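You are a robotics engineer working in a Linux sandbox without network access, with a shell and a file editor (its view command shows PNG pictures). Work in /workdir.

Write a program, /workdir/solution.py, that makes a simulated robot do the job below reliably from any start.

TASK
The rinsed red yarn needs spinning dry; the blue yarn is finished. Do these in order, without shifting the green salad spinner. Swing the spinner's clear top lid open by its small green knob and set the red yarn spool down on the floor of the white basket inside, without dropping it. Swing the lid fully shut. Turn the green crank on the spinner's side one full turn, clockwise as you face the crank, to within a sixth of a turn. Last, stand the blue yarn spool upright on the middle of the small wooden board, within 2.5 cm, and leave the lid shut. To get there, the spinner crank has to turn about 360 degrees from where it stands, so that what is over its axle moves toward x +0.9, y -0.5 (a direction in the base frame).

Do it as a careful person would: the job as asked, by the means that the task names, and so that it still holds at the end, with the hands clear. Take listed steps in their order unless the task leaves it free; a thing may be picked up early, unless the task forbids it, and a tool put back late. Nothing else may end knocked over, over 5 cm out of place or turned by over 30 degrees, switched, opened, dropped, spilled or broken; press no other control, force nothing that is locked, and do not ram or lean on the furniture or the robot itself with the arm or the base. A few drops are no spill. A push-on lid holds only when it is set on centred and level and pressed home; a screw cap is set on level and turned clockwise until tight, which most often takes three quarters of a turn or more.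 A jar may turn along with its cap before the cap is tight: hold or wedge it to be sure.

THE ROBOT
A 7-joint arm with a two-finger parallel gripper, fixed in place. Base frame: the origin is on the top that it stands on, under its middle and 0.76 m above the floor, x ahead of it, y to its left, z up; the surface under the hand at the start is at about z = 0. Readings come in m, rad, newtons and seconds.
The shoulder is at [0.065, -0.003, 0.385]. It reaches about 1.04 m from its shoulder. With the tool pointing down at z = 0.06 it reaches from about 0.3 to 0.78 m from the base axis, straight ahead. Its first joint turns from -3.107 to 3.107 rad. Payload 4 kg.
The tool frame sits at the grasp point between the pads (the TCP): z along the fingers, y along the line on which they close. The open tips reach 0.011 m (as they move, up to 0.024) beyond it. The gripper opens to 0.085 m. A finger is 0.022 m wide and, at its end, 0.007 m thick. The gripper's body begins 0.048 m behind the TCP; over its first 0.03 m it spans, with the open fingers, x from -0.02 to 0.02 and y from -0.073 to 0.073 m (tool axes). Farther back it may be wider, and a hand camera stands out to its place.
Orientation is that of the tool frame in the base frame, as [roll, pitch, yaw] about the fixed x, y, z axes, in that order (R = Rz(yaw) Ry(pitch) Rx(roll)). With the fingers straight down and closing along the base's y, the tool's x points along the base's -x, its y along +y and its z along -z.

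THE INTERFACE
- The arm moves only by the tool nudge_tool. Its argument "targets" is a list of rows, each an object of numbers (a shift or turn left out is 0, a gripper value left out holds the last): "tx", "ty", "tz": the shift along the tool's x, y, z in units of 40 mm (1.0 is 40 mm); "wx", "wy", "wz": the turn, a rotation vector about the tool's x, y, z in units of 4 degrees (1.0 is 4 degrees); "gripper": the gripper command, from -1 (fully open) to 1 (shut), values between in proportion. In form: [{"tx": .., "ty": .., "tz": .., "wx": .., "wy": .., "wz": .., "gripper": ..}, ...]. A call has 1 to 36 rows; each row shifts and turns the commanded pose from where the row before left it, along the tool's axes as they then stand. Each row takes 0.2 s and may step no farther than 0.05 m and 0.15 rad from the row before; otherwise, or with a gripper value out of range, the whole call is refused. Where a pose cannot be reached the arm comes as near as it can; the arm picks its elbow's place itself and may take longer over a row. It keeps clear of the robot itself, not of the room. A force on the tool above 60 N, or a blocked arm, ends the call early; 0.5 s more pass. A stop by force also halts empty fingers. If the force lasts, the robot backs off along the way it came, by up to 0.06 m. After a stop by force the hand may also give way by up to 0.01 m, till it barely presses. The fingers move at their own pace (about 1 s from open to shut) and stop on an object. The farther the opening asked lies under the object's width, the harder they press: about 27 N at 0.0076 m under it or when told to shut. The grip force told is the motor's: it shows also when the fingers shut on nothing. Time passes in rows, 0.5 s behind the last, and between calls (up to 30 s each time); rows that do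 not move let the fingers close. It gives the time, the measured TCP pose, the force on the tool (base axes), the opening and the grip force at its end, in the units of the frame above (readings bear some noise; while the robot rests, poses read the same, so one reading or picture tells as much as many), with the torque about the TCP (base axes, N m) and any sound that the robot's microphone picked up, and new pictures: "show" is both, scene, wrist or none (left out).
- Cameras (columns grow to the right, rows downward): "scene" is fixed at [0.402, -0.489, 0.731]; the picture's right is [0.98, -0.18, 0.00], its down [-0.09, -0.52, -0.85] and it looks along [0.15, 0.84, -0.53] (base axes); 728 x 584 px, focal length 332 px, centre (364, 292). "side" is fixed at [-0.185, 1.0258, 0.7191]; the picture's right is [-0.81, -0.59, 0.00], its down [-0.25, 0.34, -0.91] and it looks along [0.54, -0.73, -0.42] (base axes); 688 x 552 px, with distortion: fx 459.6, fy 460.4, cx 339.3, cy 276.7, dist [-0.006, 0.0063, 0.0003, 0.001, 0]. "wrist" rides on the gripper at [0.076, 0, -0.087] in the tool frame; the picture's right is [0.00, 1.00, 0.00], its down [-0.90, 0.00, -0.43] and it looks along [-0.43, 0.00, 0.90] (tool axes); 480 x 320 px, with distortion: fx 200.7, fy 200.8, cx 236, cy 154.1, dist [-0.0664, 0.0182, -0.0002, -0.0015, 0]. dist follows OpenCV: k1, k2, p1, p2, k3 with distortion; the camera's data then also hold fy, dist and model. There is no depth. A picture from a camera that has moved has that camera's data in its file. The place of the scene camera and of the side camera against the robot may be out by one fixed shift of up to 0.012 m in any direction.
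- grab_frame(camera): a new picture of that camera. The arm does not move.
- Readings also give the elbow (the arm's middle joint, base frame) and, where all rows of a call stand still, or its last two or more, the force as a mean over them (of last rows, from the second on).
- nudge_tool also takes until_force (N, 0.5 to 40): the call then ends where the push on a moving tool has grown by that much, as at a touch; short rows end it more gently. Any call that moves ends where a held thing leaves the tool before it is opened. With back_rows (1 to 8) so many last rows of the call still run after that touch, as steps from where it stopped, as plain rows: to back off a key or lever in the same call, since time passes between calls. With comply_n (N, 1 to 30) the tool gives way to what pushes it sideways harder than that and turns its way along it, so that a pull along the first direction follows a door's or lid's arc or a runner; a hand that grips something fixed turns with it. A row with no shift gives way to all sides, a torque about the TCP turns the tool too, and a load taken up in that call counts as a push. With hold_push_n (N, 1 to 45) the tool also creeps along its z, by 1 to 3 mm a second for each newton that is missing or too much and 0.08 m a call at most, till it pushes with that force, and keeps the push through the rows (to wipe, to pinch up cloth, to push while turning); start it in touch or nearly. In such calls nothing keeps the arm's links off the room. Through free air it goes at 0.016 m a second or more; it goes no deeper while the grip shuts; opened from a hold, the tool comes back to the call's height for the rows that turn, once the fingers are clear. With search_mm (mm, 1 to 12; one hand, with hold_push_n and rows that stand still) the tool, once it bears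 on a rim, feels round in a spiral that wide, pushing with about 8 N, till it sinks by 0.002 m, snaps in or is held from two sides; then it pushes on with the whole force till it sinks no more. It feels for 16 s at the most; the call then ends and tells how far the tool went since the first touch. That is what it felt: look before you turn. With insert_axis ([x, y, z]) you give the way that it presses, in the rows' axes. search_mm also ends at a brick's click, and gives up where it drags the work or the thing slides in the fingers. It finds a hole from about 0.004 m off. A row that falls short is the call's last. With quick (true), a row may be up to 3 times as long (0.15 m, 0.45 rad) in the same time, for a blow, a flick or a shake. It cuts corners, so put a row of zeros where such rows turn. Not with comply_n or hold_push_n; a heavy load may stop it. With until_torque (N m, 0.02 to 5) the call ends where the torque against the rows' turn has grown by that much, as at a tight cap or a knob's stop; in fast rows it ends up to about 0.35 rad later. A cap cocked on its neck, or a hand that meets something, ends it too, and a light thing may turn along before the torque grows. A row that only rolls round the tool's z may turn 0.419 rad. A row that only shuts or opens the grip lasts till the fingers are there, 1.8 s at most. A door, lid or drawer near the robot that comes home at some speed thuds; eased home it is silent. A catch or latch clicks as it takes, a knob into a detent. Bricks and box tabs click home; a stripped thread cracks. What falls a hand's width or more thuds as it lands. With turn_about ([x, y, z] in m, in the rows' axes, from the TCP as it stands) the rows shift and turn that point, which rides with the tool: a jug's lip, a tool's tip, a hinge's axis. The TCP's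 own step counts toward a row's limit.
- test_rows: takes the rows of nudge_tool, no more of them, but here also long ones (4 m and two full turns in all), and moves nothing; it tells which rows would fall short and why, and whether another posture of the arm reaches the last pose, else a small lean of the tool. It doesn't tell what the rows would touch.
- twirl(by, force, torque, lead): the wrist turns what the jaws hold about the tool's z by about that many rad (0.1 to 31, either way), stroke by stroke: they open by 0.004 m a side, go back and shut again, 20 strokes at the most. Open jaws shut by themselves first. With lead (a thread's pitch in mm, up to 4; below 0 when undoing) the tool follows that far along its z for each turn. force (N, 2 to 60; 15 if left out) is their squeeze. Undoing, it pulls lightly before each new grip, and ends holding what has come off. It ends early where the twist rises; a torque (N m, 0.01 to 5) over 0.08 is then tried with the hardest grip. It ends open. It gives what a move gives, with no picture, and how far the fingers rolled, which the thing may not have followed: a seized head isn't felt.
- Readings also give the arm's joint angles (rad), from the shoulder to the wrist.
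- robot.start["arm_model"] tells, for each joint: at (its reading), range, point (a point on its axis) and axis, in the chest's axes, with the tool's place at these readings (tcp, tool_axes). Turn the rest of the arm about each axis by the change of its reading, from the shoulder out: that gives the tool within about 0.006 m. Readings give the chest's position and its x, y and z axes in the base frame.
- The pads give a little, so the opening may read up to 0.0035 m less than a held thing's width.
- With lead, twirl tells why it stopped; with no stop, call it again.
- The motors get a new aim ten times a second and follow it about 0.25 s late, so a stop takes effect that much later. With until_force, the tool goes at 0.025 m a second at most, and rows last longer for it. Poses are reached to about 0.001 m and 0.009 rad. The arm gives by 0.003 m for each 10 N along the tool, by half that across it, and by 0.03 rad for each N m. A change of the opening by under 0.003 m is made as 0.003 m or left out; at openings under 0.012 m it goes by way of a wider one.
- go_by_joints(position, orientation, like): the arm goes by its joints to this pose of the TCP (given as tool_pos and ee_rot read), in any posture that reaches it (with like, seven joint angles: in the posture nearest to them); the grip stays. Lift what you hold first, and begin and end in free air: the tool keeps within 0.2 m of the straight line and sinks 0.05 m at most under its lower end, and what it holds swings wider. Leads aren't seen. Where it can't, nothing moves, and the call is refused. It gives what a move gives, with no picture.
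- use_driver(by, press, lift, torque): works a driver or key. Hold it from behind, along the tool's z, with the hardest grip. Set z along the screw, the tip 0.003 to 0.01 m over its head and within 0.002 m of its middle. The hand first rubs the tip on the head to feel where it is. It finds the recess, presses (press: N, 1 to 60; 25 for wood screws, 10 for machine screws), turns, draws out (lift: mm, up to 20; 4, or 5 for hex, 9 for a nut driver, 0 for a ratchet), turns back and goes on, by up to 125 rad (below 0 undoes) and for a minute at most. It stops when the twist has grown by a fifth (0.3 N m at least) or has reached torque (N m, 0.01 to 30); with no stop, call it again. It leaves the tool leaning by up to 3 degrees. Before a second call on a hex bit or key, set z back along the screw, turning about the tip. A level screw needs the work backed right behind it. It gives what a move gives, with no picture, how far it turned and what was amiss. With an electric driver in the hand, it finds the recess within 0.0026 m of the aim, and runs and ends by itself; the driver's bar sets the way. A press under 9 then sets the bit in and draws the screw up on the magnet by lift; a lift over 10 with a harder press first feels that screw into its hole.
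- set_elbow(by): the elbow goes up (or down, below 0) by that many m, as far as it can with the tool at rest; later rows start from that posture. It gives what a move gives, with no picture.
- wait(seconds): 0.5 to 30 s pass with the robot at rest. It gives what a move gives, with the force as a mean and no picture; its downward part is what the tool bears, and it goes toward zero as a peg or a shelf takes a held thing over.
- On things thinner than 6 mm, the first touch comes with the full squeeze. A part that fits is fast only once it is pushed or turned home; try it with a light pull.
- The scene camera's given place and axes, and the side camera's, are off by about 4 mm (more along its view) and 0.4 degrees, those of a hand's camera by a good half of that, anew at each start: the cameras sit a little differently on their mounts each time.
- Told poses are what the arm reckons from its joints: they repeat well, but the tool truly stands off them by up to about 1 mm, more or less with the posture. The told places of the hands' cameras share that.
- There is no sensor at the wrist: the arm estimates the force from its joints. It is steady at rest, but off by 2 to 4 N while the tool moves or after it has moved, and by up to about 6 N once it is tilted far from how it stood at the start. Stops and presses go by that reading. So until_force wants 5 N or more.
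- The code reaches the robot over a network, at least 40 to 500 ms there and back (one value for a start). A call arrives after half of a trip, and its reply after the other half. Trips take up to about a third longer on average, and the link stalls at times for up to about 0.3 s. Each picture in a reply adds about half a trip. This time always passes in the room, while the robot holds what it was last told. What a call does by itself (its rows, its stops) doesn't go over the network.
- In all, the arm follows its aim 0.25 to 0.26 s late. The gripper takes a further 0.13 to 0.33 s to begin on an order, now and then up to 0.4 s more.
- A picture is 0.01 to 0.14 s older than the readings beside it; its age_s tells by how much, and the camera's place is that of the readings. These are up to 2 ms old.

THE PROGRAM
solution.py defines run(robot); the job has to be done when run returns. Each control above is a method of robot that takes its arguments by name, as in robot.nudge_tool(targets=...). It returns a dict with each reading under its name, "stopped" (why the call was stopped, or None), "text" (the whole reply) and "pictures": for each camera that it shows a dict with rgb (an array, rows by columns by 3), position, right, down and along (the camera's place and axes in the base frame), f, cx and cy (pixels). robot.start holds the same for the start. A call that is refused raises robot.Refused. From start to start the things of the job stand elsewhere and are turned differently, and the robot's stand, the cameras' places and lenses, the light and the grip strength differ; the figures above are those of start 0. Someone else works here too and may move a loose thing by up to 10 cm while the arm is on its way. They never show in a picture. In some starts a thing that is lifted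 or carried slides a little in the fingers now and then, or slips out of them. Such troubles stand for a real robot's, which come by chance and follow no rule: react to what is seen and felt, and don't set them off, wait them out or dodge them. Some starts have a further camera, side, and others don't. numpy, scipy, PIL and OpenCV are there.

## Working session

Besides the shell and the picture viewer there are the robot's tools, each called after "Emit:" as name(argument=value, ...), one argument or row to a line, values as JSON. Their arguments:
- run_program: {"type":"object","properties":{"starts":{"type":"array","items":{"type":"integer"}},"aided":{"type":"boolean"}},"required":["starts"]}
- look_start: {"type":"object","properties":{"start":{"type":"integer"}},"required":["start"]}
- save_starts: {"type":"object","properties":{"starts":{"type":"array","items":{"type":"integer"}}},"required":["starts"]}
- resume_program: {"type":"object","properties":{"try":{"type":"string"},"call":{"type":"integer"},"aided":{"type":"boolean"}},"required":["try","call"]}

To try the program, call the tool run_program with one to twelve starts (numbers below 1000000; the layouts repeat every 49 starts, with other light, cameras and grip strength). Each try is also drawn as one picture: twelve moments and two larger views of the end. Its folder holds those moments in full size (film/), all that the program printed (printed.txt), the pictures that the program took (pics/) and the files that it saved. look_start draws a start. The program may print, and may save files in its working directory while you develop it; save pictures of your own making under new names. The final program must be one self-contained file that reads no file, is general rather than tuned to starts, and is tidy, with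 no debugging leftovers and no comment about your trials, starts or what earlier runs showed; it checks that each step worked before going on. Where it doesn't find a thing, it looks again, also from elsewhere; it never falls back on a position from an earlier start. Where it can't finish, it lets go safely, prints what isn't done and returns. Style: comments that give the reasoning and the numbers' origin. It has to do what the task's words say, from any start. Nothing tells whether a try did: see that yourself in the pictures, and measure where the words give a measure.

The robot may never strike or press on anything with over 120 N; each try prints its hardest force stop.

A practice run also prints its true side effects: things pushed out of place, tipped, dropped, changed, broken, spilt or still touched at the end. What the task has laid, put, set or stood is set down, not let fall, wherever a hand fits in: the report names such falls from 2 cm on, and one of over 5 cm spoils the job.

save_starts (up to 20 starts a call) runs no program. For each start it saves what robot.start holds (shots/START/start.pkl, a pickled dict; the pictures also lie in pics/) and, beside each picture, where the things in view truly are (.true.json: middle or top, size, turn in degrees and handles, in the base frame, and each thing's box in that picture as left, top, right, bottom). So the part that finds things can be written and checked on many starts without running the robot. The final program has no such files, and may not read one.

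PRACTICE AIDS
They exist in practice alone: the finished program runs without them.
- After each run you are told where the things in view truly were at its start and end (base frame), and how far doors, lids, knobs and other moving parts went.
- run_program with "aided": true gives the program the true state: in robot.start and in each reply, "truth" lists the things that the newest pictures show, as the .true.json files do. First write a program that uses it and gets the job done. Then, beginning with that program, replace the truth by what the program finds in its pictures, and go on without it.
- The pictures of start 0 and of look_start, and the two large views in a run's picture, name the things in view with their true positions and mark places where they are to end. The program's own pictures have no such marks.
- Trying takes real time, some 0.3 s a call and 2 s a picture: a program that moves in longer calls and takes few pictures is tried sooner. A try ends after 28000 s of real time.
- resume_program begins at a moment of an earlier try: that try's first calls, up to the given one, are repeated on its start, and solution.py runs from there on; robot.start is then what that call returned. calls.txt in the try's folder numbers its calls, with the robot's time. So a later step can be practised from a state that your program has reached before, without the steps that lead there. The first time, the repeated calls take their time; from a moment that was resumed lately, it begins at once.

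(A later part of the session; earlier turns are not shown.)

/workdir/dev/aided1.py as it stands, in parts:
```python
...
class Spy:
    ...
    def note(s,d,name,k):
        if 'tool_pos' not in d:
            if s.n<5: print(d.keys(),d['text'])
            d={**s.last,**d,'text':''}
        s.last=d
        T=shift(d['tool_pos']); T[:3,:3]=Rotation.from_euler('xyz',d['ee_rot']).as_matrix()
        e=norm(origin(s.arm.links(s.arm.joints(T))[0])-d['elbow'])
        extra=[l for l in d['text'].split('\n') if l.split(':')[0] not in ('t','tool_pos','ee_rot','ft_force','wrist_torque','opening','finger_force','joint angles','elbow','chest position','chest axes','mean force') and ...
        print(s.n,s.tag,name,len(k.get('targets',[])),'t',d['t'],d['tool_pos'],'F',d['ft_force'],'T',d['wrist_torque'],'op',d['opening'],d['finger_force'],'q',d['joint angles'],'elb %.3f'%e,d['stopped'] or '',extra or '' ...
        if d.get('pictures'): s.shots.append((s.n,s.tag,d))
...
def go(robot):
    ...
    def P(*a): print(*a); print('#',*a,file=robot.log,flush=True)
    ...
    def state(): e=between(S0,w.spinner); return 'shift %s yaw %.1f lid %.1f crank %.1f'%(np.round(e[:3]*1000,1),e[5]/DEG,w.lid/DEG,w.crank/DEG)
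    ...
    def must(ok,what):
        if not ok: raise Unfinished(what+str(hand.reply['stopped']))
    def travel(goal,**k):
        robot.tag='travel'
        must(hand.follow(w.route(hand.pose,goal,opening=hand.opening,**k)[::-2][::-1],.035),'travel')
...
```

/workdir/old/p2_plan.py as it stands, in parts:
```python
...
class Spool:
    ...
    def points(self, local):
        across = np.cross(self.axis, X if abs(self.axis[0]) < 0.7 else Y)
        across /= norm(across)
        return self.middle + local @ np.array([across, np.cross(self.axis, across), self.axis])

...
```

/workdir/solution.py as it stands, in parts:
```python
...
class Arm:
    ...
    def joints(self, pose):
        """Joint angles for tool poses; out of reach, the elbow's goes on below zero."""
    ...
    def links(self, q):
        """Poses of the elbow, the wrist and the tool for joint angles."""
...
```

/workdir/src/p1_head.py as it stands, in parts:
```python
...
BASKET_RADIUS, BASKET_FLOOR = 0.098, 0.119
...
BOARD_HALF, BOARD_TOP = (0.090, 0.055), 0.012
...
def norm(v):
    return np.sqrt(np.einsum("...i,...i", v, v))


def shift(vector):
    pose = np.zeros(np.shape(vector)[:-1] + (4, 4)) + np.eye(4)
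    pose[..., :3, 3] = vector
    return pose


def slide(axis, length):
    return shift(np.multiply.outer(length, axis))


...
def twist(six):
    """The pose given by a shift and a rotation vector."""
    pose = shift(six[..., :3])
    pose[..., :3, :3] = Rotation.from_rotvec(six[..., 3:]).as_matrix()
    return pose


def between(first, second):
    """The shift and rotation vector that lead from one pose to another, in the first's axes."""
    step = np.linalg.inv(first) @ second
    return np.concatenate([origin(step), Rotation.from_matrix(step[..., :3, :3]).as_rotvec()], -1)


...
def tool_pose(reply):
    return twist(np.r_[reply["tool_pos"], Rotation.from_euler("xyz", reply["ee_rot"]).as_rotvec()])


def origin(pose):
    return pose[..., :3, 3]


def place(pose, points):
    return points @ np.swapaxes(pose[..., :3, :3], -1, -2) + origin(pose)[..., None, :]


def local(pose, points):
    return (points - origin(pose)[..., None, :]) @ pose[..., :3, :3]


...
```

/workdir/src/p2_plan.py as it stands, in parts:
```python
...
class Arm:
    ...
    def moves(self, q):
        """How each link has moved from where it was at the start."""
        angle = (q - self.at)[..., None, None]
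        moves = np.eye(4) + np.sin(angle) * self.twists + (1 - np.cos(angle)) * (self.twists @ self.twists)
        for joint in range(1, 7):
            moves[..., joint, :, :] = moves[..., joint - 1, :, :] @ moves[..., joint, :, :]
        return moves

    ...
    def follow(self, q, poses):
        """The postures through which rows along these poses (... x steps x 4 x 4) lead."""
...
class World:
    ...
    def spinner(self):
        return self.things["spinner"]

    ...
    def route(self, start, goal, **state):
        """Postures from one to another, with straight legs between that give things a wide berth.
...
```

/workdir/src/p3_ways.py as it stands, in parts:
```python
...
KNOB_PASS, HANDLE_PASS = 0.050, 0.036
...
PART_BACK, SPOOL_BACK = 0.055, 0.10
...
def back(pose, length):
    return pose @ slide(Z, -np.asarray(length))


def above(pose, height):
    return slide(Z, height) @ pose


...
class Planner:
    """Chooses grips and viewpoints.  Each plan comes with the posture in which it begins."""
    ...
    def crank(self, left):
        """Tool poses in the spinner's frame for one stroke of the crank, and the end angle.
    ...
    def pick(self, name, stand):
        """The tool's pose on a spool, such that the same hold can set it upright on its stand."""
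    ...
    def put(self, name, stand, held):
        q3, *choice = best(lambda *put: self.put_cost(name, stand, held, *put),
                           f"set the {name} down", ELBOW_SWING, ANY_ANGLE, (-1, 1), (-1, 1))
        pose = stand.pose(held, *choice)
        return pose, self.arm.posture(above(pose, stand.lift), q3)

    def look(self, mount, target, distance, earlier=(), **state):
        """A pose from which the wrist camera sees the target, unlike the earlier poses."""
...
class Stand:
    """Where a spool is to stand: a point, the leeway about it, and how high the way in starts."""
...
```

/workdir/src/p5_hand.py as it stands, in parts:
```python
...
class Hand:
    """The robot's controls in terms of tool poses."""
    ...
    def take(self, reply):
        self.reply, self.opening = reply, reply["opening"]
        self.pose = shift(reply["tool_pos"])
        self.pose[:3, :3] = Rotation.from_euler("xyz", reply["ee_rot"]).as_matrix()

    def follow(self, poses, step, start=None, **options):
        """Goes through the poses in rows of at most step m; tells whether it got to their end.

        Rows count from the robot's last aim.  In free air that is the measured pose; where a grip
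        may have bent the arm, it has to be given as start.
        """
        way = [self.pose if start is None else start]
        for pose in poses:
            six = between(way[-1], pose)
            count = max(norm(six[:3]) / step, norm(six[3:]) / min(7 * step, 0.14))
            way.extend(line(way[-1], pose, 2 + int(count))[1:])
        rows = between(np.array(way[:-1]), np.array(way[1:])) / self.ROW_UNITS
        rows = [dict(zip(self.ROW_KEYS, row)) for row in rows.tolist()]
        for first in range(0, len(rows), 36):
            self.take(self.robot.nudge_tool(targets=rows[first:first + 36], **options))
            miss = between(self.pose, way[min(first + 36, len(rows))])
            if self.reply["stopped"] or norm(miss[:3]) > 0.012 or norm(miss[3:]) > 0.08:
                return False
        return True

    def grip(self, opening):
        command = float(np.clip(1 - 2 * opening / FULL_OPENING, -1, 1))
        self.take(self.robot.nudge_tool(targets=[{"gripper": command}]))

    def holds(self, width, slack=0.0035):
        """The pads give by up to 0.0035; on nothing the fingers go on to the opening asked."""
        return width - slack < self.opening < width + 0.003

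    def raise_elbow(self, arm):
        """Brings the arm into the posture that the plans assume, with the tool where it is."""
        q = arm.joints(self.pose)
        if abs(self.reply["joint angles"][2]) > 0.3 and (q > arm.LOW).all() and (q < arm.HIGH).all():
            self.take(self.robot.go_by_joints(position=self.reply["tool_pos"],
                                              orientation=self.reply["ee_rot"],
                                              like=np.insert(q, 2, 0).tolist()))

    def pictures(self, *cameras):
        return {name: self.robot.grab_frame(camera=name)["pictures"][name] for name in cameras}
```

```bash
cd /workdir && python - <<'EOF'
s=open('src/p5_hand.py').read()
s=s.replace('''        self.pose = shift(reply["tool_pos"])
        self.pose[:3, :3] = Rotation.from_euler("xyz", reply["ee_rot"]).as_matrix()
''','''        self.pose, self.q = tool_pose(reply), np.array(reply["joint angles"])

    def arrived(self, goal):
        miss = between(self.pose, goal)
        return not self.reply["stopped"] and norm(miss[:3]) < 0.012 and norm(miss[3:]) < 0.08
''')
s=s.replace('''            miss = between(self.pose, way[min(first + 36, len(rows))])
            if self.reply["stopped"] or norm(miss[:3]) > 0.012 or norm(miss[3:]) > 0.08:
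''','''            if not self.arrived(way[min(first + 36, len(rows))]):
''')
a=s.index("    def raise_elbow"); b=s.index("    def pictures")
s=s[:a]+'''    def go(self, arm, postures, goal):
        """Goes straight in joint space through the postures, to end at the goal pose.

        Unlike rows, this decides where the elbow goes.  In pieces of 0.6 rad the tool strays
        too little from a straight line for the robot to take another way.
        """
        way = np.vstack([np.linspace(a, b, 2 + int(abs(b - a)[:6].max() / 0.6))[1:]
                         for a, b in zip(postures, postures[1:])])
        for q, pose in zip(way, [*arm.pose(way[:-1]), goal]):
            angles = Rotation.from_matrix(pose[:3, :3]).as_euler("xyz")
            self.take(self.robot.go_by_joints(position=origin(pose).tolist(),
                                              orientation=angles.tolist(), like=q.tolist()))
            if not self.arrived(pose):
                return False
        return True

'''+s[b:]
open('src/p5_hand.py','w').write(s)
s=open('dev/aided1.py').read()
s=s.replace("""        T=shift(d['tool_pos']); T[:3,:3]=Rotation.from_euler('xyz',d['ee_rot']).as_matrix()
        e=norm(origin(s.arm.links(s.arm.joints(T))[0])-d['elbow'])
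""","""        q=np.array(d['joint angles']); want=None
        if 'like' in k: want=np.array(k['like'])
        if 'targets' in k and len(k['targets'])>1 and not d['stopped']:
            T=s.T; P=[]
            for r in k['targets']: T=T@twist(np.array([r.get(a,0) for a in Hand.ROW_KEYS])*Hand.ROW_UNITS); P.append(T)
            want=s.arm.follow(s.q,np.array(P))[-1]
        el=lambda q:place(s.arm.moves(q)[2],s.arm.points[3:4])[0]
        e=0 if want is None else norm(el(want)-el(q)); s.q=q; s.T=tool_pose(d)
        if 'position' in k: extra0=np.round(1000*(np.array(d['tool_pos'])-k['position']),1)
        else: extra0=''
""")
s=s.replace("'elb %.3f'%e,","'elb %.3f'%e,extra0,")
s=s.replace("        print(s.n,s.tag,name","        if name!='grab_frame': print(s.n,s.tag,name[:5]")
s=s.replace("            if s.n<5: print(d.keys(),d['text'])\n","")
a=s.index("    def travel(goal")
s=s[:a]+'''    def travel(goal,q,**k):
        robot.tag='travel'
        must(hand.go(w.arm,w.route(hand.q,q,opening=hand.opening,**k),goal),'travel')
    pl=lambda:Planner(w,hand.q)
    def lid(op):
        st,q,goal=pl().lid(op); hand.grip(KNOB_PASS); travel(back(w.spinner@st[0],PART_BACK),q); look('lid hover','wrist')
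        st=w.spinner@st; must(hand.follow(st[:1],.01),'lid in'); hand.grip(.018); must(hand.holds(.026),'knob')
        robot.tag='swing'; must(hand.follow(st[1:],.015,st[0]),'swing'); hand.grip(KNOB_PASS)
        must(hand.follow([back(st[-1],PART_BACK)],.015),'lid out'); w.lid=goal; look('lid after','wrist','scene'); P('lid',state())
    def carry(name,stand):
        hand.grip(.085); travel(*pl().look(mount,origin(w.things[name]),.28)); look('look '+name,'wrist')
        for i in range(3):
            pose,q,held=pl().pick(name,stand()); was=w.things[name]; travel(back(pose,SPOOL_BACK),q); look('hover '+name,'wrist')
            if norm(origin(was)-origin(w.things[name]))<.003: break
        must(hand.follow([pose],.012),'in'); hand.grip(0); P('grip',hand.opening,np.degrees(np.arccos(-pose[2,2])).round(),origin(held)); del w.things[name]
        must(hand.follow([above(pose,.08)],.015),'lift')
        pose,q=pl().put(name,stand(),held); travel(above(pose,stand().lift),q,held=held); look('over '+name,'wrist')
        tr=[t for t in robot.last['truth'] if t['name']=='yarn spool' and norm(t['centre']-origin(hand.pose))<.08]
        P('in hand',hand.opening,[(local(hand.pose,np.array([t['centre']]))[0]-origin(held),t['tilt']) for t in tr])
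        hand.follow([slide(Z,.025)@pose],.015); hand.follow([slide(Z,-.012)@pose],.002,until_force=7)
        P('touch',bool(hand.reply['stopped']),origin(hand.pose)-origin(pose)); w.things[name]=hand.pose@held
        hand.grip(.085); must(hand.follow([back(hand.pose,.1)],.015),'out'); look('put '+name,'wrist'); P(state())
    e=[]
    for i in range(3):
        pose,q=pl().look(mount,origin(w.spinner)+.2*Z,.35,e); e.append(pose); travel(pose,q); look('survey','wrist')
    lid(True)
    carry('red spool',lambda:Stand(origin(w.spinner)+BASKET_FLOOR*Z,.025,.15))
    lid(False)
    hand.grip(HANDLE_PASS)
    while w.crank<2*np.pi-.1:
        st,q,end=pl().crank(2*np.pi-w.crank); travel(back(w.spinner@st[0],PART_BACK),q); look('crank hover','wrist'); 
        st=w.spinner@st; must(hand.follow(st[:1],.01),'crank in'); hand.grip(.014); must(hand.holds(.022),'handle')
        robot.tag='stroke'; must(hand.follow(st[1:],.012,st[0]),'stroke'); hand.grip(HANDLE_PASS)
        must(hand.follow([back(st[-1],PART_BACK)],.015),'crank out'); w.crank=end
    look('crank after','scene'); P('crank',state())
    carry('blue spool',lambda:Stand(origin(w.things['board'])+BOARD_TOP*Z,0,.08))
'''
open('dev/aided1.py','w').write(s)
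EOF
cat src/p1_head.py src/p2_plan.py src/p3_ways.py src/p5_hand.py dev/aided1.py > solution.py
```

```text
(no output)
```

Emit:
run_program(
  starts=[1,23,31,10],
  aided=true,
)

```text
start 1: the program ran to its end; ended at 281 s after 139 calls; force stops 0; side effects: none; picture: runs/009_start1/film.png
truly, at the start (base frame, m): spinner lid middle [0.352, 0.38, 0.246], turned to -0.0 degrees (shut 0.0, open 95.0); yarn spool middle [0.616, 0.24, 0.045], turned -138.0 degrees; spinner basket top [0.353, 0.377, 0.119], turned -161.0 degrees; spinner crank middle [0.188, 0.32, 0.045], turned to -0.0 degrees (shut 0.0, open 360.0); yarn spool middle [0.389, -0.023, 0.045], turned -66.0 degrees; breakfast board middle [0.808, -0.026, 0.006], turned 69.0 degrees
truly, at the end (base frame, m): spinner lid middle [0.353, 0.381, 0.246], turned to -0.0 degrees (shut 0.0, open 95.0); yarn spool middle [0.354, 0.38, 0.164], turned -119.0 degrees; spinner crank middle [0.191, 0.315, 0.045], turned to 355.2 degrees (shut 0.0, open 360.0); yarn spool middle [0.809, -0.025, 0.057], turned 22.0 degrees; breakfast board middle [0.808, -0.026, 0.006], turned 69.0 degrees
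truly, parts that move: spinner lid turns from 0 (shut) to 95 (open) degrees: -0 at the start, -0 to 91.5 on the way, -0 at the end; spinner crank turns from 0 (shut) to 360 (open) degrees: -0 at the start, -0 to 355.3 on the way, 355.2 at the end; spinner basket turns from 0 (shut) to 360 (open) degrees: -0 at the start, -0 to -0 on the way, -0 at the end; spinner basket turns from 0 (shut) to 360 (open) degrees: -0 at the start, -0 to 2131.5 on the way, 2131.5 at the end; spinner basket turns from 0 (shut) to 360 (open) degrees: -0 at the start, -0 to 0.1 on the way, 0.1 at the end; spinner basket turns from 0 (shut) to 360 (open) degrees: 0.1 at the start, 0.1 to 919.6 on the way, 919.6 at the end; spinner basket turns from 0 (shut) to 360 (open) degrees: 614 at the start, 613.7 to 614 on the way, 613.7 at the end; spinner basket turns from 0 (shut) to 360 (open) degrees: 1213.4 at the start, 1213.4 to 1213.4 on the way, 1213.4 at the end
lid shift [-1.5  0.4  0. ] yaw 0.3 lid 91.4 crank -0.0
grip 0.0592 4.0 [0.0018 0.     0.0274]
in hand 0.0592 [(array([ 0.0017, -0.0008,  0.0011]), 0)]
touch True [-0.0002 -0.0004  0.0018]
shift [-1.5  0.2  0. ] yaw 0.3 lid 91.5 crank 0.0
lid shift [ 0.2 -1.6  0. ] yaw 0.8 lid -0.0 crank 0.0
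crank shift [-1.6 -1.6  0. ] yaw 0.8 lid -0.0 crank 355.2
grip 0.0582 20.0 [0.0084 0.     0.0266]
in hand 0.0582 [(array([-0.0004,  0.0012,  0.0002]), 1)]
touch True [0.0011 0.     0.0004]
shift [-1.6 -1.6  0. ] yaw 0.8 lid -0.0 crank 355.2

start 23: the program crashed; ended at 218 s after 111 calls; force stops 0; side effects: salad spinner crank is still touched; picture: runs/009_start23/film.png
truly, at the start (base frame, m): spinner lid middle [0.341, 0.129, 0.246], turned to -0.0 degrees (shut 0.0, open 95.0); yarn spool middle [0.654, 0.002, 0.045], turned -1.0 degrees; spinner crank middle [0.183, 0.202, 0.045], turned to -0.0 degrees (shut 0.0, open 360.0); yarn spool middle [0.521, -0.241, 0.045], turned -129.0 degrees; breakfast board middle [0.89, -0.008, 0.006], turned -136.0 degrees; spinner basket middle [0.34, 0.126, 0.146], turned to -0.0 degrees (shut 0.0, open 360.0)
truly, at the end (base frame, m): spinner lid middle [0.346, 0.129, 0.246], turned to -0.0 degrees (shut 0.0, open 95.0); yarn spool middle [0.345, 0.124, 0.164], turned -30.0 degrees; spinner basket top [0.345, 0.126, 0.119], turned 71.0 degrees; spinner crank middle [0.167, 0.161, 0.081], turned to 286.2 degrees (shut 0.0, open 360.0); yarn spool middle [0.521, -0.241, 0.045], turned -129.0 degrees; breakfast board middle [0.89, -0.008, 0.006], turned -136.0 degrees; spinner basket middle [0.345, 0.126, 0.146], turned to 1717.2 degrees (shut 0.0, open 360.0); salad spinner middle [0.341, 0.125, 0.125], turned 154.0 degrees
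truly, parts that move: spinner lid turns from 0 (shut) to 95 (open) degrees: -0 at the start, -0 to 92.2 on the way, -0 at the end; spinner crank turns from 0 (shut) to 360 (open) degrees: -0 at the start, -0 to 286.2 on the way, 286.2 at the end; spinner basket turns from 0 (shut) to 360 (open) degrees: -0 at the start, -0 to 1717.2 on the way, 1717.2 at the end; spinner basket turns from 0 (shut) to 360 (open) degrees: -0 at the start, -0 to -0 on the way, -0 at the end; spinner basket turns from 0 (shut) to 360 (open) degrees: 0 at the start, 0 to 0 on the way, -0 at the end; spinner basket turns from 0 (shut) to 360 (open) degrees: -0 at the start, -0 to 585.1 on the way, 585.1 at the end; spinner basket turns from 0 (shut) to 360 (open) degrees: 922.4 at the start, 922.4 to 924.5 on the way, 924.5 at the end; spinner basket turns from 0 (shut) to 360 (open) degrees: 1717.2 at the start, 1717.2 to 1717.2 on the way, 1717.2 at the end
lid shift [ 0.3 -1.3  0. ] yaw 0.2 lid 92.1 crank -0.0
grip 0.0592 13.0 [-0.0062  0.      0.0292]
in hand 0.0592 [(array([-0.0001,  0.0005, -0.0003]), 0)]
touch True [ 0.0009 -0.0004  0.0003]
shift [ 0.3 -1.4  0. ] yaw 0.2 lid 92.2 crank -0.0
lid shift [-0.5 -0.3  0. ] yaw -0.3 lid -0.0 crank -0.0
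Traceback (most recent call last):
  File "solution.py", line 677, in run
    try: go(robot)
         ~~^^^^^^^
  File "solution.py", line 754, in go
    st,q,end=pl().crank(2*np.pi-w.crank); travel(back(w.spinner@st[0],PART_BACK),q); look('crank hover','wrist');
                                          ~~~~~~^^^^^^^^^^^^^^^^^^^^^^^^^^^^^^^^^^^
  File "solution.py", line 726, in travel
    must(hand.go(w.arm,w.route(hand.q,q,opening=hand.opening,**k),goal),'travel')
         ~~~~~~~^^^^^^^^^^^^^^^^^^^^^^^^^^^^^^^^^^^^^^^^^^^^^^^^^^^^^^^
  File "solution.py", line 637, in go
    self.take(self.robot.go_by_joints(position=origin(pose).tolist(),
              ~~~~~~~~~~~~~~~~~~~~~~~^^^^^^^^^^^^^^^^^^^^^^^^^^^^^^^^
  File "solution.py", line 673, in call
    d=f(**k); s.n+=1; s.note(d,name,k); return d
Refused: it found no way there; nothing moved

start 31: the program ran to its end; ended at 278 s after 129 calls; force stops 0; side effects: none; picture: runs/009_start31/film.png
truly, at the start (base frame, m): spinner lid middle [0.332, 0.345, 0.246], turned to -0.0 degrees (shut 0.0, open 95.0); yarn spool middle [0.151, 0.637, 0.045], turned -81.0 degrees; spinner crank middle [0.473, 0.241, 0.045], turned to -0.0 degrees (shut 0.0, open 360.0); yarn spool middle [0.445, 0.708, 0.045], turned -5.0 degrees; breakfast board middle [0.186, 0.826, 0.006], turned -6.0 degrees
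truly, at the end (base frame, m): spinner lid middle [0.342, 0.341, 0.246], turned to -0.0 degrees (shut 0.0, open 95.0); yarn spool middle [0.345, 0.34, 0.164], turned -175.0 degrees; spinner crank middle [0.484, 0.24, 0.045], turned to 358.8 degrees (shut 0.0, open 360.0); yarn spool middle [0.185, 0.827, 0.057], turned 25.0 degrees; breakfast board middle [0.186, 0.826, 0.006], turned -6.0 degrees
truly, parts that move: spinner lid turns from 0 (shut) to 95 (open) degrees: -0 at the start, -0 to 88 on the way, -0 at the end; spinner crank turns from 0 (shut) to 360 (open) degrees: -0 at the start, -0.1 to 359 on the way, 358.8 at the end; spinner basket turns from 0 (shut) to 360 (open) degrees: -0 at the start, -0.3 to 2154.2 on the way, 2152.6 at the end; spinner basket turns from 0 (shut) to 360 (open) degrees: -0 at the start, -0 to -0 on the way, -0 at the end; spinner basket turns from 0 (shut) to 360 (open) degrees: -0 at the start, -0 to 0.2 on the way, 0.2 at the end; spinner basket turns from 0 (shut) to 360 (open) degrees: 1067.8 at the start, 1067.8 to 1791.7 on the way, 1791.7 at the end; spinner basket turns from 0 (shut) to 360 (open) degrees: 1430.7 at the start, 1430.7 to 1432.9 on the way, 1432.9 at the end
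lid shift [4.2 3.6 0. ] yaw 0.3 lid 88.0 crank -0.0
grip 0.0595 2.0 [0.0007 0.     0.0262]
in hand 0.0595 [(array([-0.0001, -0.0001,  0.0005]), 0)]
touch True [ 0.0006 -0.0006 -0.0001]
shift [4.2 3.6 0. ] yaw 0.3 lid 88.0 crank 0.0
lid shift [6.3 3.3 0. ] yaw 1.1 lid -0.0 crank 0.0
crank shift [9.8 2.7 0. ] yaw 0.6 lid -0.0 crank 358.8
grip 0.0587 25.0 [-0.0103  0.      0.0249]
in hand 0.0587 [(array([ 0.0006,  0.    , -0.0007]), 0)]
touch True [-0.0008  0.0014 -0.0007]
shift [9.8 2.7 0. ] yaw 0.6 lid -0.0 crank 358.8

start 10: the program crashed; ended at 162 s after 76 calls; force stops 0; side effects: none; picture: runs/009_start10/film.png
truly, at the start (base frame, m): spinner lid middle [0.61, -0.051, 0.246], turned to -0.0 degrees (shut 0.0, open 95.0); yarn spool middle [0.697, -0.315, 0.045], turned -85.0 degrees; spinner basket top [0.611, -0.048, 0.119], turned -24.0 degrees; spinner crank middle [0.771, -0.118, 0.045], turned to -0.0 degrees (shut 0.0, open 360.0); yarn spool middle [0.371, -0.372, 0.045], turned -53.0 degrees; breakfast board middle [0.591, -0.518, 0.006], turned -94.0 degrees
truly, at the end (base frame, m): spinner lid middle [0.608, -0.05, 0.246], turned to -0.0 degrees (shut 0.0, open 95.0); yarn spool middle [0.608, -0.048, 0.164], turned -148.0 degrees; spinner basket top [0.609, -0.047, 0.119], turned -177.0 degrees; spinner crank middle [0.748, -0.164, 0.098], turned to 94.5 degrees (shut 0.0, open 360.0); yarn spool middle [0.371, -0.372, 0.045], turned -53.0 degrees; breakfast board middle [0.591, -0.518, 0.006], turned -94.0 degrees; spinner basket middle [0.609, -0.047, 0.146], turned to 567.1 degrees (shut 0.0, open 360.0); salad spinner middle [0.612, -0.046, 0.125], turned -24.0 degrees
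truly, parts that move: spinner lid turns from 0 (shut) to 95 (open) degrees: -0 at the start, -0 to 92.8 on the way, -0 at the end; spinner crank turns from 0 (shut) to 360 (open) degrees: -0 at the start, -0.1 to 94.5 on the way, 94.5 at the end; spinner basket turns from 0 (shut) to 360 (open) degrees: -0 at the start, -0.5 to -0 on the way, -0.5 at the end; spinner basket turns from 0 (shut) to 360 (open) degrees: -0.4 at the start, -0.8 to 567.1 on the way, 567.1 at the end
lid shift [ 0.2 -0.2  0. ] yaw 0.0 lid 92.8 crank 0.0
grip 0.0589 5.0 [-0.0023  0.      0.0281]
in hand 0.0589 [(array([-0.0007,  0.0003, -0.    ]), 0)]
touch True [ 0.0012 -0.0006  0.0005]
shift [ 0.2 -0.2  0. ] yaw 0.0 lid 92.8 crank -0.1
lid shift [-1.9 -0.2  0. ] yaw -0.5 lid -0.0 crank -0.1
Traceback (most recent call last):
  File "solution.py", line 677, in run
    try: go(robot)
         ~~^^^^^^^
  File "solution.py", line 754, in go
    st,q,end=pl().crank(2*np.pi-w.crank); travel(back(w.spinner@st[0],PART_BACK),q); look('crank hover','wrist');
                                          ~~~~~~^^^^^^^^^^^^^^^^^^^^^^^^^^^^^^^^^^^
  File "solution.py", line 726, in travel
    must(hand.go(w.arm,w.route(hand.q,q,opening=hand.opening,**k),goal),'travel')
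         ~~~~~~~^^^^^^^^^^^^^^^^^^^^^^^^^^^^^^^^^^^^^^^^^^^^^^^^^^^^^^^
  File "solution.py", line 637, in go
    self.take(self.robot.go_by_joints(position=origin(pose).tolist(),
              ~~~~~~~~~~~~~~~~~~~~~~~^^^^^^^^^^^^^^^^^^^^^^^^^^^^^^^^
  File "solution.py", line 673, in call
    d=f(**k); s.n+=1; s.note(d,name,k); return d
Refused: it found no way there; nothing moved
```

```bash
cd /workdir; tail -32 runs/009_start23/log.txt | cut -c1-250; echo; tail -14 runs/009_start10/log.txt | cut -c1-250; echo; for s in 1 23 31 10; do grep -o "elb [0-9.]*" runs/009_start$s/log.txt | sort | tail -4 | tr '\n' ' '; grep -o "\['.*" runs/009_start$s/log.txt | cut -c1-100| sort | uniq -c; done
```

```text
# shift [-0.3 -0.7  0. ] yaw -0.3 lid -0.0 crank 96.9
80 crank hover nudge 6 t 159.1 [0.186, 0.2815, 0.1091] F [-1.9, 0.6, 2.2] T [0.16, -0.08, 0.35] op 0.036 0.0 q [1.283, 1.297, -0.496, 1.473, 0.73, 1.709, 0.92] elb 0.001   
81 crank hover nudge 1 t 161.2 [0.1852, 0.2822, 0.1092] F [-2.7, 3.5, 1.8] T [0.28, -0.28, 0.15] op 0.0216 31.1 q [1.283, 1.292, -0.496, 1.475, 0.728, 1.705, 0.913] elb 0.000   
82 stroke nudge 16 t 165.0 [0.166, 0.2415, 0.1622] F [-0.2, 1.4, -2.2] T [0.14, -0.17, 0.12] op 0.0216 31.0 q [1.564, 0.819, -0.44, 2.244, 1.011, 1.124, -0.271] elb 0.007   
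83 stroke nudge 1 t 166.2 [0.1657, 0.2409, 0.162] F [-1.1, -0.4, 0.9] T [0.01, -0.2, 0.18] op 0.0364 0.1 q [1.56, 0.819, -0.443, 2.243, 1.007, 1.126, -0.26] elb 0.000   
84 stroke nudge 4 t 167.6 [0.128, 0.2534, 0.2004] F [-1.8, 0.0, 0.0] T [0.05, -0.41, 0.14] op 0.036 0.0 q [1.613, 0.744, -0.513, 2.154, 0.859, 1.255, -0.171] elb 0.002   
85 travel go_by 0 t 170.1 [0.113, 0.4859, 0.2108] F [-1.0, -0.7, 0.1] T [0.12, -0.44, 0.16] op 0.036 0.1 q [1.436, 0.766, -0.583, 1.756, 1.103, 1.155, -0.391] elb 0.003 [0.3 0.7 0.2]  
86 travel go_by 0 t 173.4 [0.1915, 0.3705, 0.1751] F [-1.0, 0.3, 1.1] T [-0.01, -0.2, 0.09] op 0.0364 0.2 q [1.349, 0.979, -0.414, 1.51, 0.712, 1.517, 0.483] elb 0.000 [0.8 0.4 0.1]  
87 travel go_by 0 t 176.6 [0.1744, 0.2977, 0.1811] F [-0.1, -0.6, 1.8] T [0.18, -0.05, 0.07] op 0.036 0.0 q [1.258, 1.192, -0.257, 1.265, 0.332, 1.873, 1.337] elb 0.004 [ 0.2  0.1 -0.1]  
# shift [-1.   0.2  0. ] yaw -0.2 lid -0.0 crank 154.1
89 crank hover nudge 6 t 178.6 [0.1757, 0.2457, 0.1594] F [0.9, 0.0, 1.5] T [0.21, -0.09, -0.16] op 0.036 0.2 q [1.218, 1.168, -0.258, 1.475, 0.349, 1.703, 1.295] elb 0.002   
90 crank hover nudge 1 t 180.5 [0.1756, 0.2467, 0.1583] F [-1.5, 2.2, 1.3] T [0.2, -0.27, -0.21] op 0.0216 31.4 q [1.22, 1.164, -0.26, 1.475, 0.351, 1.696, 1.292] elb 0.000   
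91 stroke nudge 14 t 183.9 [0.1491, 0.1916, 0.1639] F [1.4, 2.0, 2.2] T [0.16, -0.1, 0.08] op 0.0216 31.0 q [1.426, 0.574, -0.188, 2.313, 0.569, 0.761, 0.618] elb 0.002   
92 stroke nudge 1 t 185.1 [0.1493, 0.1909, 0.1641] F [0.1, 0.0, 1.6] T [0.09, -0.04, 0.04] op 0.036 0.1 q [1.415, 0.574, -0.192, 2.311, 0.565, 0.761, 0.632] elb 0.000   
93 stroke nudge 4 t 186.6 [0.1328, 0.2115, 0.2108] F [-1.0, 0.0, 1.9] T [0.18, -0.19, -0.06] op 0.036 0.1 q [1.41, 0.473, -0.267, 2.204, 0.45, 0.967, 0.716] elb 0.003   
94 travel go_by 0 t 188.9 [0.0834, 0.2372, 0.2365] F [-0.3, 0.2, 2.5] T [0.22, -0.21, 0.06] op 0.036 0.1 q [1.328, 0.593, -0.401, 1.941, 0.274, 1.274, 1.063] elb 0.004 [0.3 0.3 0. ]  
95 travel go_by 0 t 190.7 [0.0248, 0.2637, 0.2839] F [0.1, -1.2, 1.4] T [0.39, -0.03, -0.16] op 0.036 0.0 q [1.279, 0.709, -0.504, 1.677, 0.091, 1.58, 1.422] elb 0.001 [0.2 0.8 0. ]  
96 travel go_by 0 t 192.9 [0.1557, 0.2493, 0.1711] F [-0.6, -0.1, 2.6] T [0.25, -0.13, 0.16] op 0.036 0.1 q [1.321, 1.241, -0.141, 1.377, 0.248, 1.841, 1.431] elb 0.001 [0.1 0.7 0.6]  
# shift [-1.   0.3  0. ] yaw -0.1 lid -0.0 crank 203.7
98 crank hover nudge 6 t 194.8 [0.1554, 0.1946, 0.1549] F [-1.4, 0.0, 2.4] T [0.29, -0.2, 0.31] op 0.036 0.1 q [1.285, 1.216, -0.148, 1.581, 0.265, 1.663, 1.395] elb 0.004   
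99 crank hover nudge 1 t 196.9 [0.1555, 0.194, 0.1567] F [-2.5, -1.7, 5.7] T [0.27, -0.18, 0.19] op 0.0216 30.7 q [1.285, 1.218, -0.148, 1.58, 0.264, 1.67, 1.395] elb 0.000   
100 stroke nudge 13 t 200.1 [0.139, 0.1599, 0.1247] F [-0.5, -0.1, 1.2] T [0.12, 0.18, 0.06] op 0.0216 30.7 q [1.456, 0.785, -0.068, 2.225, 0.382, 0.787, 0.92] elb 0.001   
101 stroke nudge 1 t 201.3 [0.1389, 0.1599, 0.1247] F [0.3, -0.2, 1.3] T [0.3, 0.04, 0.11] op 0.036 0.1 q [1.459, 0.785, -0.068, 2.227, 0.387, 0.785, 0.918] elb 0.000   
102 stroke nudge 4 t 202.8 [0.1286, 0.1927, 0.1695] F [-0.9, 0.5, 1.7] T [0.17, -0.25, 0.1] op 0.036 0.0 q [1.452, 0.684, -0.122, 2.117, 0.319, 0.995, 0.965] elb 0.003   
103 travel go_by 0 t 206.0 [0.0145, 0.269, 0.2399] F [-0.2, 0.1, 1.3] T [0.26, -0.18, -0.02] op 0.036 0.0 q [1.253, 0.899, -0.419, 1.613, -0.021, 1.583, 1.59] elb 0.013 [0.2 1.1 0. ]  
104 travel go_by 0 t 207.9 [0.1598, 0.2167, 0.1298] F [-1.7, 0.2, 2.0] T [0.13, -0.31, 0.15] op 0.036 0.0 q [1.218, 1.347, -0.059, 1.374, 0.127, 1.792, 1.517] elb 0.012 [ 0.5  0.  -0. ]  
# shift [-1.   0.3  0. ] yaw -0.1 lid -0.0 crank 248.8
106 crank hover nudge 6 t 209.9 [0.1464, 0.1647, 0.1188] F [-0.4, 1.1, 2.1] T [0.21, -0.16, 0.0] op 0.036 0.1 q [1.21, 1.325, -0.058, 1.571, 0.134, 1.611, 1.504] elb 0.002   
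107 crank hover nudge 1 t 211.8 [0.1467, 0.1638, 0.1191] F [-1.0, -0.4, 5.4] T [0.39, -0.24, -0.01] op 0.0216 31.3 q [1.208, 1.319, -0.058, 1.578, 0.134, 1.604, 1.501] elb 0.000   
108 stroke nudge 11 t 214.6 [0.1477, 0.1608, 0.0838] F [7.4, -1.3, 2.3] T [0.12, -0.6, -0.04] op 0.0212 31.2 q [1.258, 0.958, -0.019, 2.063, 0.183, 0.848, 1.318] elb 0.001   
109 stroke nudge 1 t 216.2 [0.1477, 0.1608, 0.0838] F [-0.1, -0.2, 1.8] T [0.14, -0.29, -0.03] op 0.036 0.0 q [1.257, 0.958, -0.021, 2.063, 0.183, 0.848, 1.318] elb 0.000   
110 stroke nudge 4 t 217.7 [0.1465, 0.1962, 0.1246] F [-1.2, -0.8, 1.5] T [0.22, -0.22, -0.01] op 0.036 0.1 q [1.258, 0.871, -0.058, 1.969, 0.161, 1.028, 1.333] elb 0.003   

62 stroke nudge 1 t 134.1 [0.7829, -0.1776, 0.0607] F [-0.7, 2.0, -2.0] T [-0.2, -0.04, -0.01] op 0.0363 0.1 q [-0.08, 1.426, 0.77, 0.503, -0.784, 1.253, 0.012] elb 0.000   
63 stroke nudge 4 t 135.5 [0.7793, -0.1741, 0.117] F [-1.2, 1.0, 0.0] T [-0.12, -0.09, 0.05] op 0.0363 0.1 q [-0.066, 1.332, 0.768, 0.546, -0.754, 1.309, 0.019] elb 0.002   
64 travel go_by 0 t 138.9 [0.6377, -0.5847, 0.4046] F [1.2, 1.6, -1.0] T [-0.17, 0.13, -0.01] op 0.0363 0.0 q [-0.298, 1.129, 1.185, 0.579, -0.429, 1.101, 0.483] elb 0.003 [0.9 0.7 0.1]  
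65 travel go_by 0 t 142.1 [0.7272, -0.4014, 0.1361] F [-1.2, 1.3, -0.2] T [-0.3, -0.17, 0.04] op 0.0363 0.1 q [-0.525, 1.285, 0.565, 0.62, -0.942, 1.175, 0.579] elb 0.007 [-0.   0.3  1.2]  
66 travel go_by 0 t 145.3 [0.8206, -0.2939, 0.2146] F [-2.0, 3.9, 2.5] T [-0.33, 0.23, -0.45] op 0.0363 0.1 q [-0.749, 1.456, -0.031, 0.651, -1.491, 1.258, 0.698] elb 0.008 [ 0.1 -0.2 -0.3]  
67 travel go_by 0 t 146.8 [0.7405, -0.2232, 0.0769] F [-0.3, 3.9, 1.9] T [-0.51, 0.15, -0.19] op 0.0363 0.0 q [-0.663, 1.562, 0.211, 0.639, -1.393, 1.449, 0.721] elb 0.002 [-0.2 -0.1 -0.4]  
# shift [-2.2 -0.4  0. ] yaw -0.6 lid -0.0 crank 46.3
69 crank hover nudge 6 t 149.1 [0.7715, -0.1833, 0.0548] F [-1.4, 2.9, 2.2] T [-0.6, 0.18, -0.13] op 0.036 0.1 q [-0.6, 1.613, 0.183, 0.592, -1.41, 1.379, 0.696] elb 0.003   
70 crank hover nudge 1 t 151.0 [0.7715, -0.1835, 0.0547] F [-1.2, 2.8, 2.0] T [-0.39, 0.4, -0.08] op 0.0217 20.4 q [-0.6, 1.609, 0.183, 0.6, -1.412, 1.374, 0.709] elb 0.000   
71 stroke nudge 14 t 154.6 [0.767, -0.1934, 0.1113] F [-1.4, 0.8, -2.2] T [-0.36, 0.07, -0.07] op 0.0217 20.3 q [-0.147, 1.201, 0.623, 0.96, -1.028, 1.035, 0.428] elb 0.001   
72 stroke nudge 1 t 156.1 [0.7676, -0.1928, 0.1116] F [-1.1, 1.4, 0.5] T [-0.27, 0.0, 0.07] op 0.0363 0.1 q [-0.147, 1.199, 0.621, 0.958, -1.028, 1.037, 0.426] elb 0.000   
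73 stroke nudge 4 t 157.5 [0.7486, -0.2024, 0.163] F [-0.4, 2.2, -1.2] T [-0.17, -0.06, -0.12] op 0.0363 0.1 q [-0.154, 1.096, 0.632, 1.023, -0.986, 1.082, 0.438] elb 0.003   
74 travel go_by 0 t 159.9 [0.8215, -0.356, 0.2629] F [-1.5, 3.4, -1.2] T [-0.44, -0.1, -0.16] op 0.0363 0.1 q [-0.349, 1.121, 0.513, 0.623, -0.7, 0.981, 0.204] elb 0.004 [-0.   0.  -0.9]  
75 travel go_by 0 t 161.9 [0.8111, -0.2719, 0.1596] F [-2.4, 2.7, -0.4] T [-0.2, -0.22, -0.27] op 0.0363 0.2 q [-0.632, 1.365, 0.065, 0.597, -1.058, 1.161, 0.45] elb 0.002 [-0.2  0.5 -0.9]  

elb 0.007 elb 0.007 elb 0.007 elb 0.008       1 ['heard: thud']
elb 0.012 elb 0.013 elb 0.016 elb 0.084       1 ['heard: thud']
elb 0.010 elb 0.011 elb 0.011 elb 0.012       1 ['heard: thud']
elb 0.005 elb 0.007 elb 0.007 elb 0.008       1 ['heard: thud']
```

```bash
cd /workdir && ls && wc -l src/* dev/* && cat src/p1_head.py
```

```text
common.py
dev
mont.py
old
pics
runs
shots
solution.py
src
start0
tab.py
  159 src/p1_head.py
  237 src/p2_plan.py
  181 src/p3_ways.py
   67 src/p5_hand.py
  115 dev/aided1.py
   51 dev/base0.py
    2 dev/dims.npy
   21 dev/e1.py
   18 dev/e2.py
   39 dev/e3.py
   39 dev/e4.py
   46 dev/fit0.py
   61 dev/fit1.py
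   21 dev/lib.py
   30 dev/t_diag.py
   31 dev/t_link.py
   26 dev/t_null.py
   42 dev/t_plan0.py
   42 dev/t_plan1.py
   13 dev/t_plate.py
 1241 total
"""Salad spinner job: open the lid, load the red spool, shut, crank once, shelve the blue spool.

The things are found by fitting their known shapes to outlines in the pictures.  The spinner
slides under a push of 2 to 4 N, which is less than the arm can feel, so every motion is planned
against a model of the arm and of the table, and each step is checked before the next begins.
Lengths are in m, angles in rad, and poses are 4 x 4 matrices (or arrays of them).
"""
import itertools

import cv2
import numpy as np
from scipy.ndimage import map_coordinates
from scipy.optimize import least_squares
from scipy.sparse.csgraph import dijkstra
from scipy.spatial.transform import Rotation

X, Y, Z = np.eye(3)
DEG = np.pi / 180

# The spinner in its own frame: origin on the table under its axis, x towards the crank, y towards
# the hinge.  All sizes of things are those of their outlines in the pictures.
WALL_RADIUS, RIM_HEIGHT, LID_TOP = 0.128, 0.243, 0.250
BASKET_RADIUS, BASKET_FLOOR = 0.098, 0.119
HINGE = np.array([0.0, 0.1355, 0.244])
KNOB_END, KNOB_RADIUS, KNOB_LENGTH = np.array([0.0, -0.0895, 0.274]), 0.013, 0.024
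AXLE = np.array([0.0, 0.0, 0.094])
HANDLE_END, HANDLE_RADIUS, HANDLE_LENGTH = np.array([0.217, 0.0, 0.029]), 0.011, 0.062
SPOOL_RADIUS, SPOOL_HALF, YARN_RADIUS, FLANGE = 0.030, 0.045, 0.027, 0.006
BOARD_HALF, BOARD_TOP = (0.090, 0.055), 0.012
FULL_OPENING = 0.085


class Unfinished(Exception):
    """A step cannot be done; the message says why."""


# ----------------------------------------------------------------------------------- geometry

def norm(v):
    return np.sqrt(np.einsum("...i,...i", v, v))


def shift(vector):
    pose = np.zeros(np.shape(vector)[:-1] + (4, 4)) + np.eye(4)
    pose[..., :3, 3] = vector
    return pose


def slide(axis, length):
    return shift(np.multiply.outer(length, axis))


def cross_matrix(axis):
    return np.pad(np.cross(np.eye(3), axis), (0, 1))


def turn(axis, angle):
    cross, angle = cross_matrix(axis), np.asarray(angle, float)[..., None, None]
    return np.eye(4) + np.sin(angle) * cross + (1 - np.cos(angle)) * (cross @ cross)


def twist(six):
    """The pose given by a shift and a rotation vector."""
    pose = shift(six[..., :3])
    pose[..., :3, :3] = Rotation.from_rotvec(six[..., 3:]).as_matrix()
    return pose


def between(first, second):
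    """The shift and rotation vector that lead from one pose to another, in the first's axes."""
    step = np.linalg.inv(first) @ second
    return np.concatenate([origin(step), Rotation.from_matrix(step[..., :3, :3]).as_rotvec()], -1)


def line(first, second, count):
    return first @ twist(np.linspace(0, 1, count)[:, None] * between(first, second))


def tool_pose(reply):
    return twist(np.r_[reply["tool_pos"], Rotation.from_euler("xyz", reply["ee_rot"]).as_rotvec()])


def origin(pose):
    return pose[..., :3, 3]


def place(pose, points):
    return points @ np.swapaxes(pose[..., :3, :3], -1, -2) + origin(pose)[..., None, :]


def local(pose, points):
    return (points - origin(pose)[..., None, :]) @ pose[..., :3, :3]


def swing(pivot, angle):
    """Lid and crank both turn about the spinner's -x: the lid opens, the crank goes clockwise."""
    return shift(pivot) @ turn(-X, angle) @ shift(-pivot)


def knob_pose(angle):
    """Knob and handle have their origin at their free end, and z out along their axis."""
    return swing(HINGE, angle) @ shift(KNOB_END)


def handle_pose(angle):
    return swing(AXLE, angle) @ shift(HANDLE_END) @ turn(Y, 90 * DEG)


def ring(radius, z, count=24):
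    angle = np.linspace(0, 2 * np.pi, count, endpoint=False)
    return np.stack([radius * np.cos(angle), radius * np.sin(angle), np.full(count, z)], 1)


def cylinder(radius, bottom, top):
    return np.vstack([ring(radius, bottom), ring(radius, top)])


def box(xs, ys, zs):
    return np.array(list(itertools.product(xs, ys, zs)), float)


def outside(*excess):
    """Signed distance from a box or cylinder, given how far a point exceeds each of its bounds."""
    deepest = np.maximum.reduce(excess)
    return np.where(deepest < 0, deepest, np.sqrt(sum(np.maximum(e, 0) ** 2 for e in excess)))


def past(value, low, high):
    return abs(value - (low + high) / 2) - (high - low) / 2


def from_box(p, *spans):
    return outside(*(past(p[..., i], *span) for i, span in enumerate(spans)))


def from_cylinder(p, radius, bottom, top):
    return outside(norm(p[..., :2]) - radius, past(p[..., 2], bottom, top))


def search(cost, low, high, effort=1, seeds=None):
    """The parameters within bounds with the least cost, and that cost, by refined sampling."""
    random = np.random.default_rng(0)
    low, high = np.array(low, float), np.array(high, float)
    samples = random.uniform(low, high, (1500 * effort, len(low))) if seeds is None else seeds
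    best, costs = np.empty((0, len(low))), np.empty(0)
    for spread, keep in ((0.1, 60), (0.06, 40), (0.04, 20), (0.02, 10), (0.01, 5), (0, 1)):
        batches = np.array_split(samples, 1 + len(samples) // 1000)
        costs = np.concatenate([costs] + [cost(*batch.T[..., None]) for batch in batches])
        best = np.vstack([best, samples])
        order = costs.argsort()[:keep]
        best, costs = best[order], costs[order]
        samples = random.normal(random.choice(best, 250 * effort), spread * (high - low))
        samples = samples.clip(low, high)
    return best[0], costs[0]


# Fingers straight down, closing along y, camera towards -x.
DOWN = turn(Y, np.pi)
```

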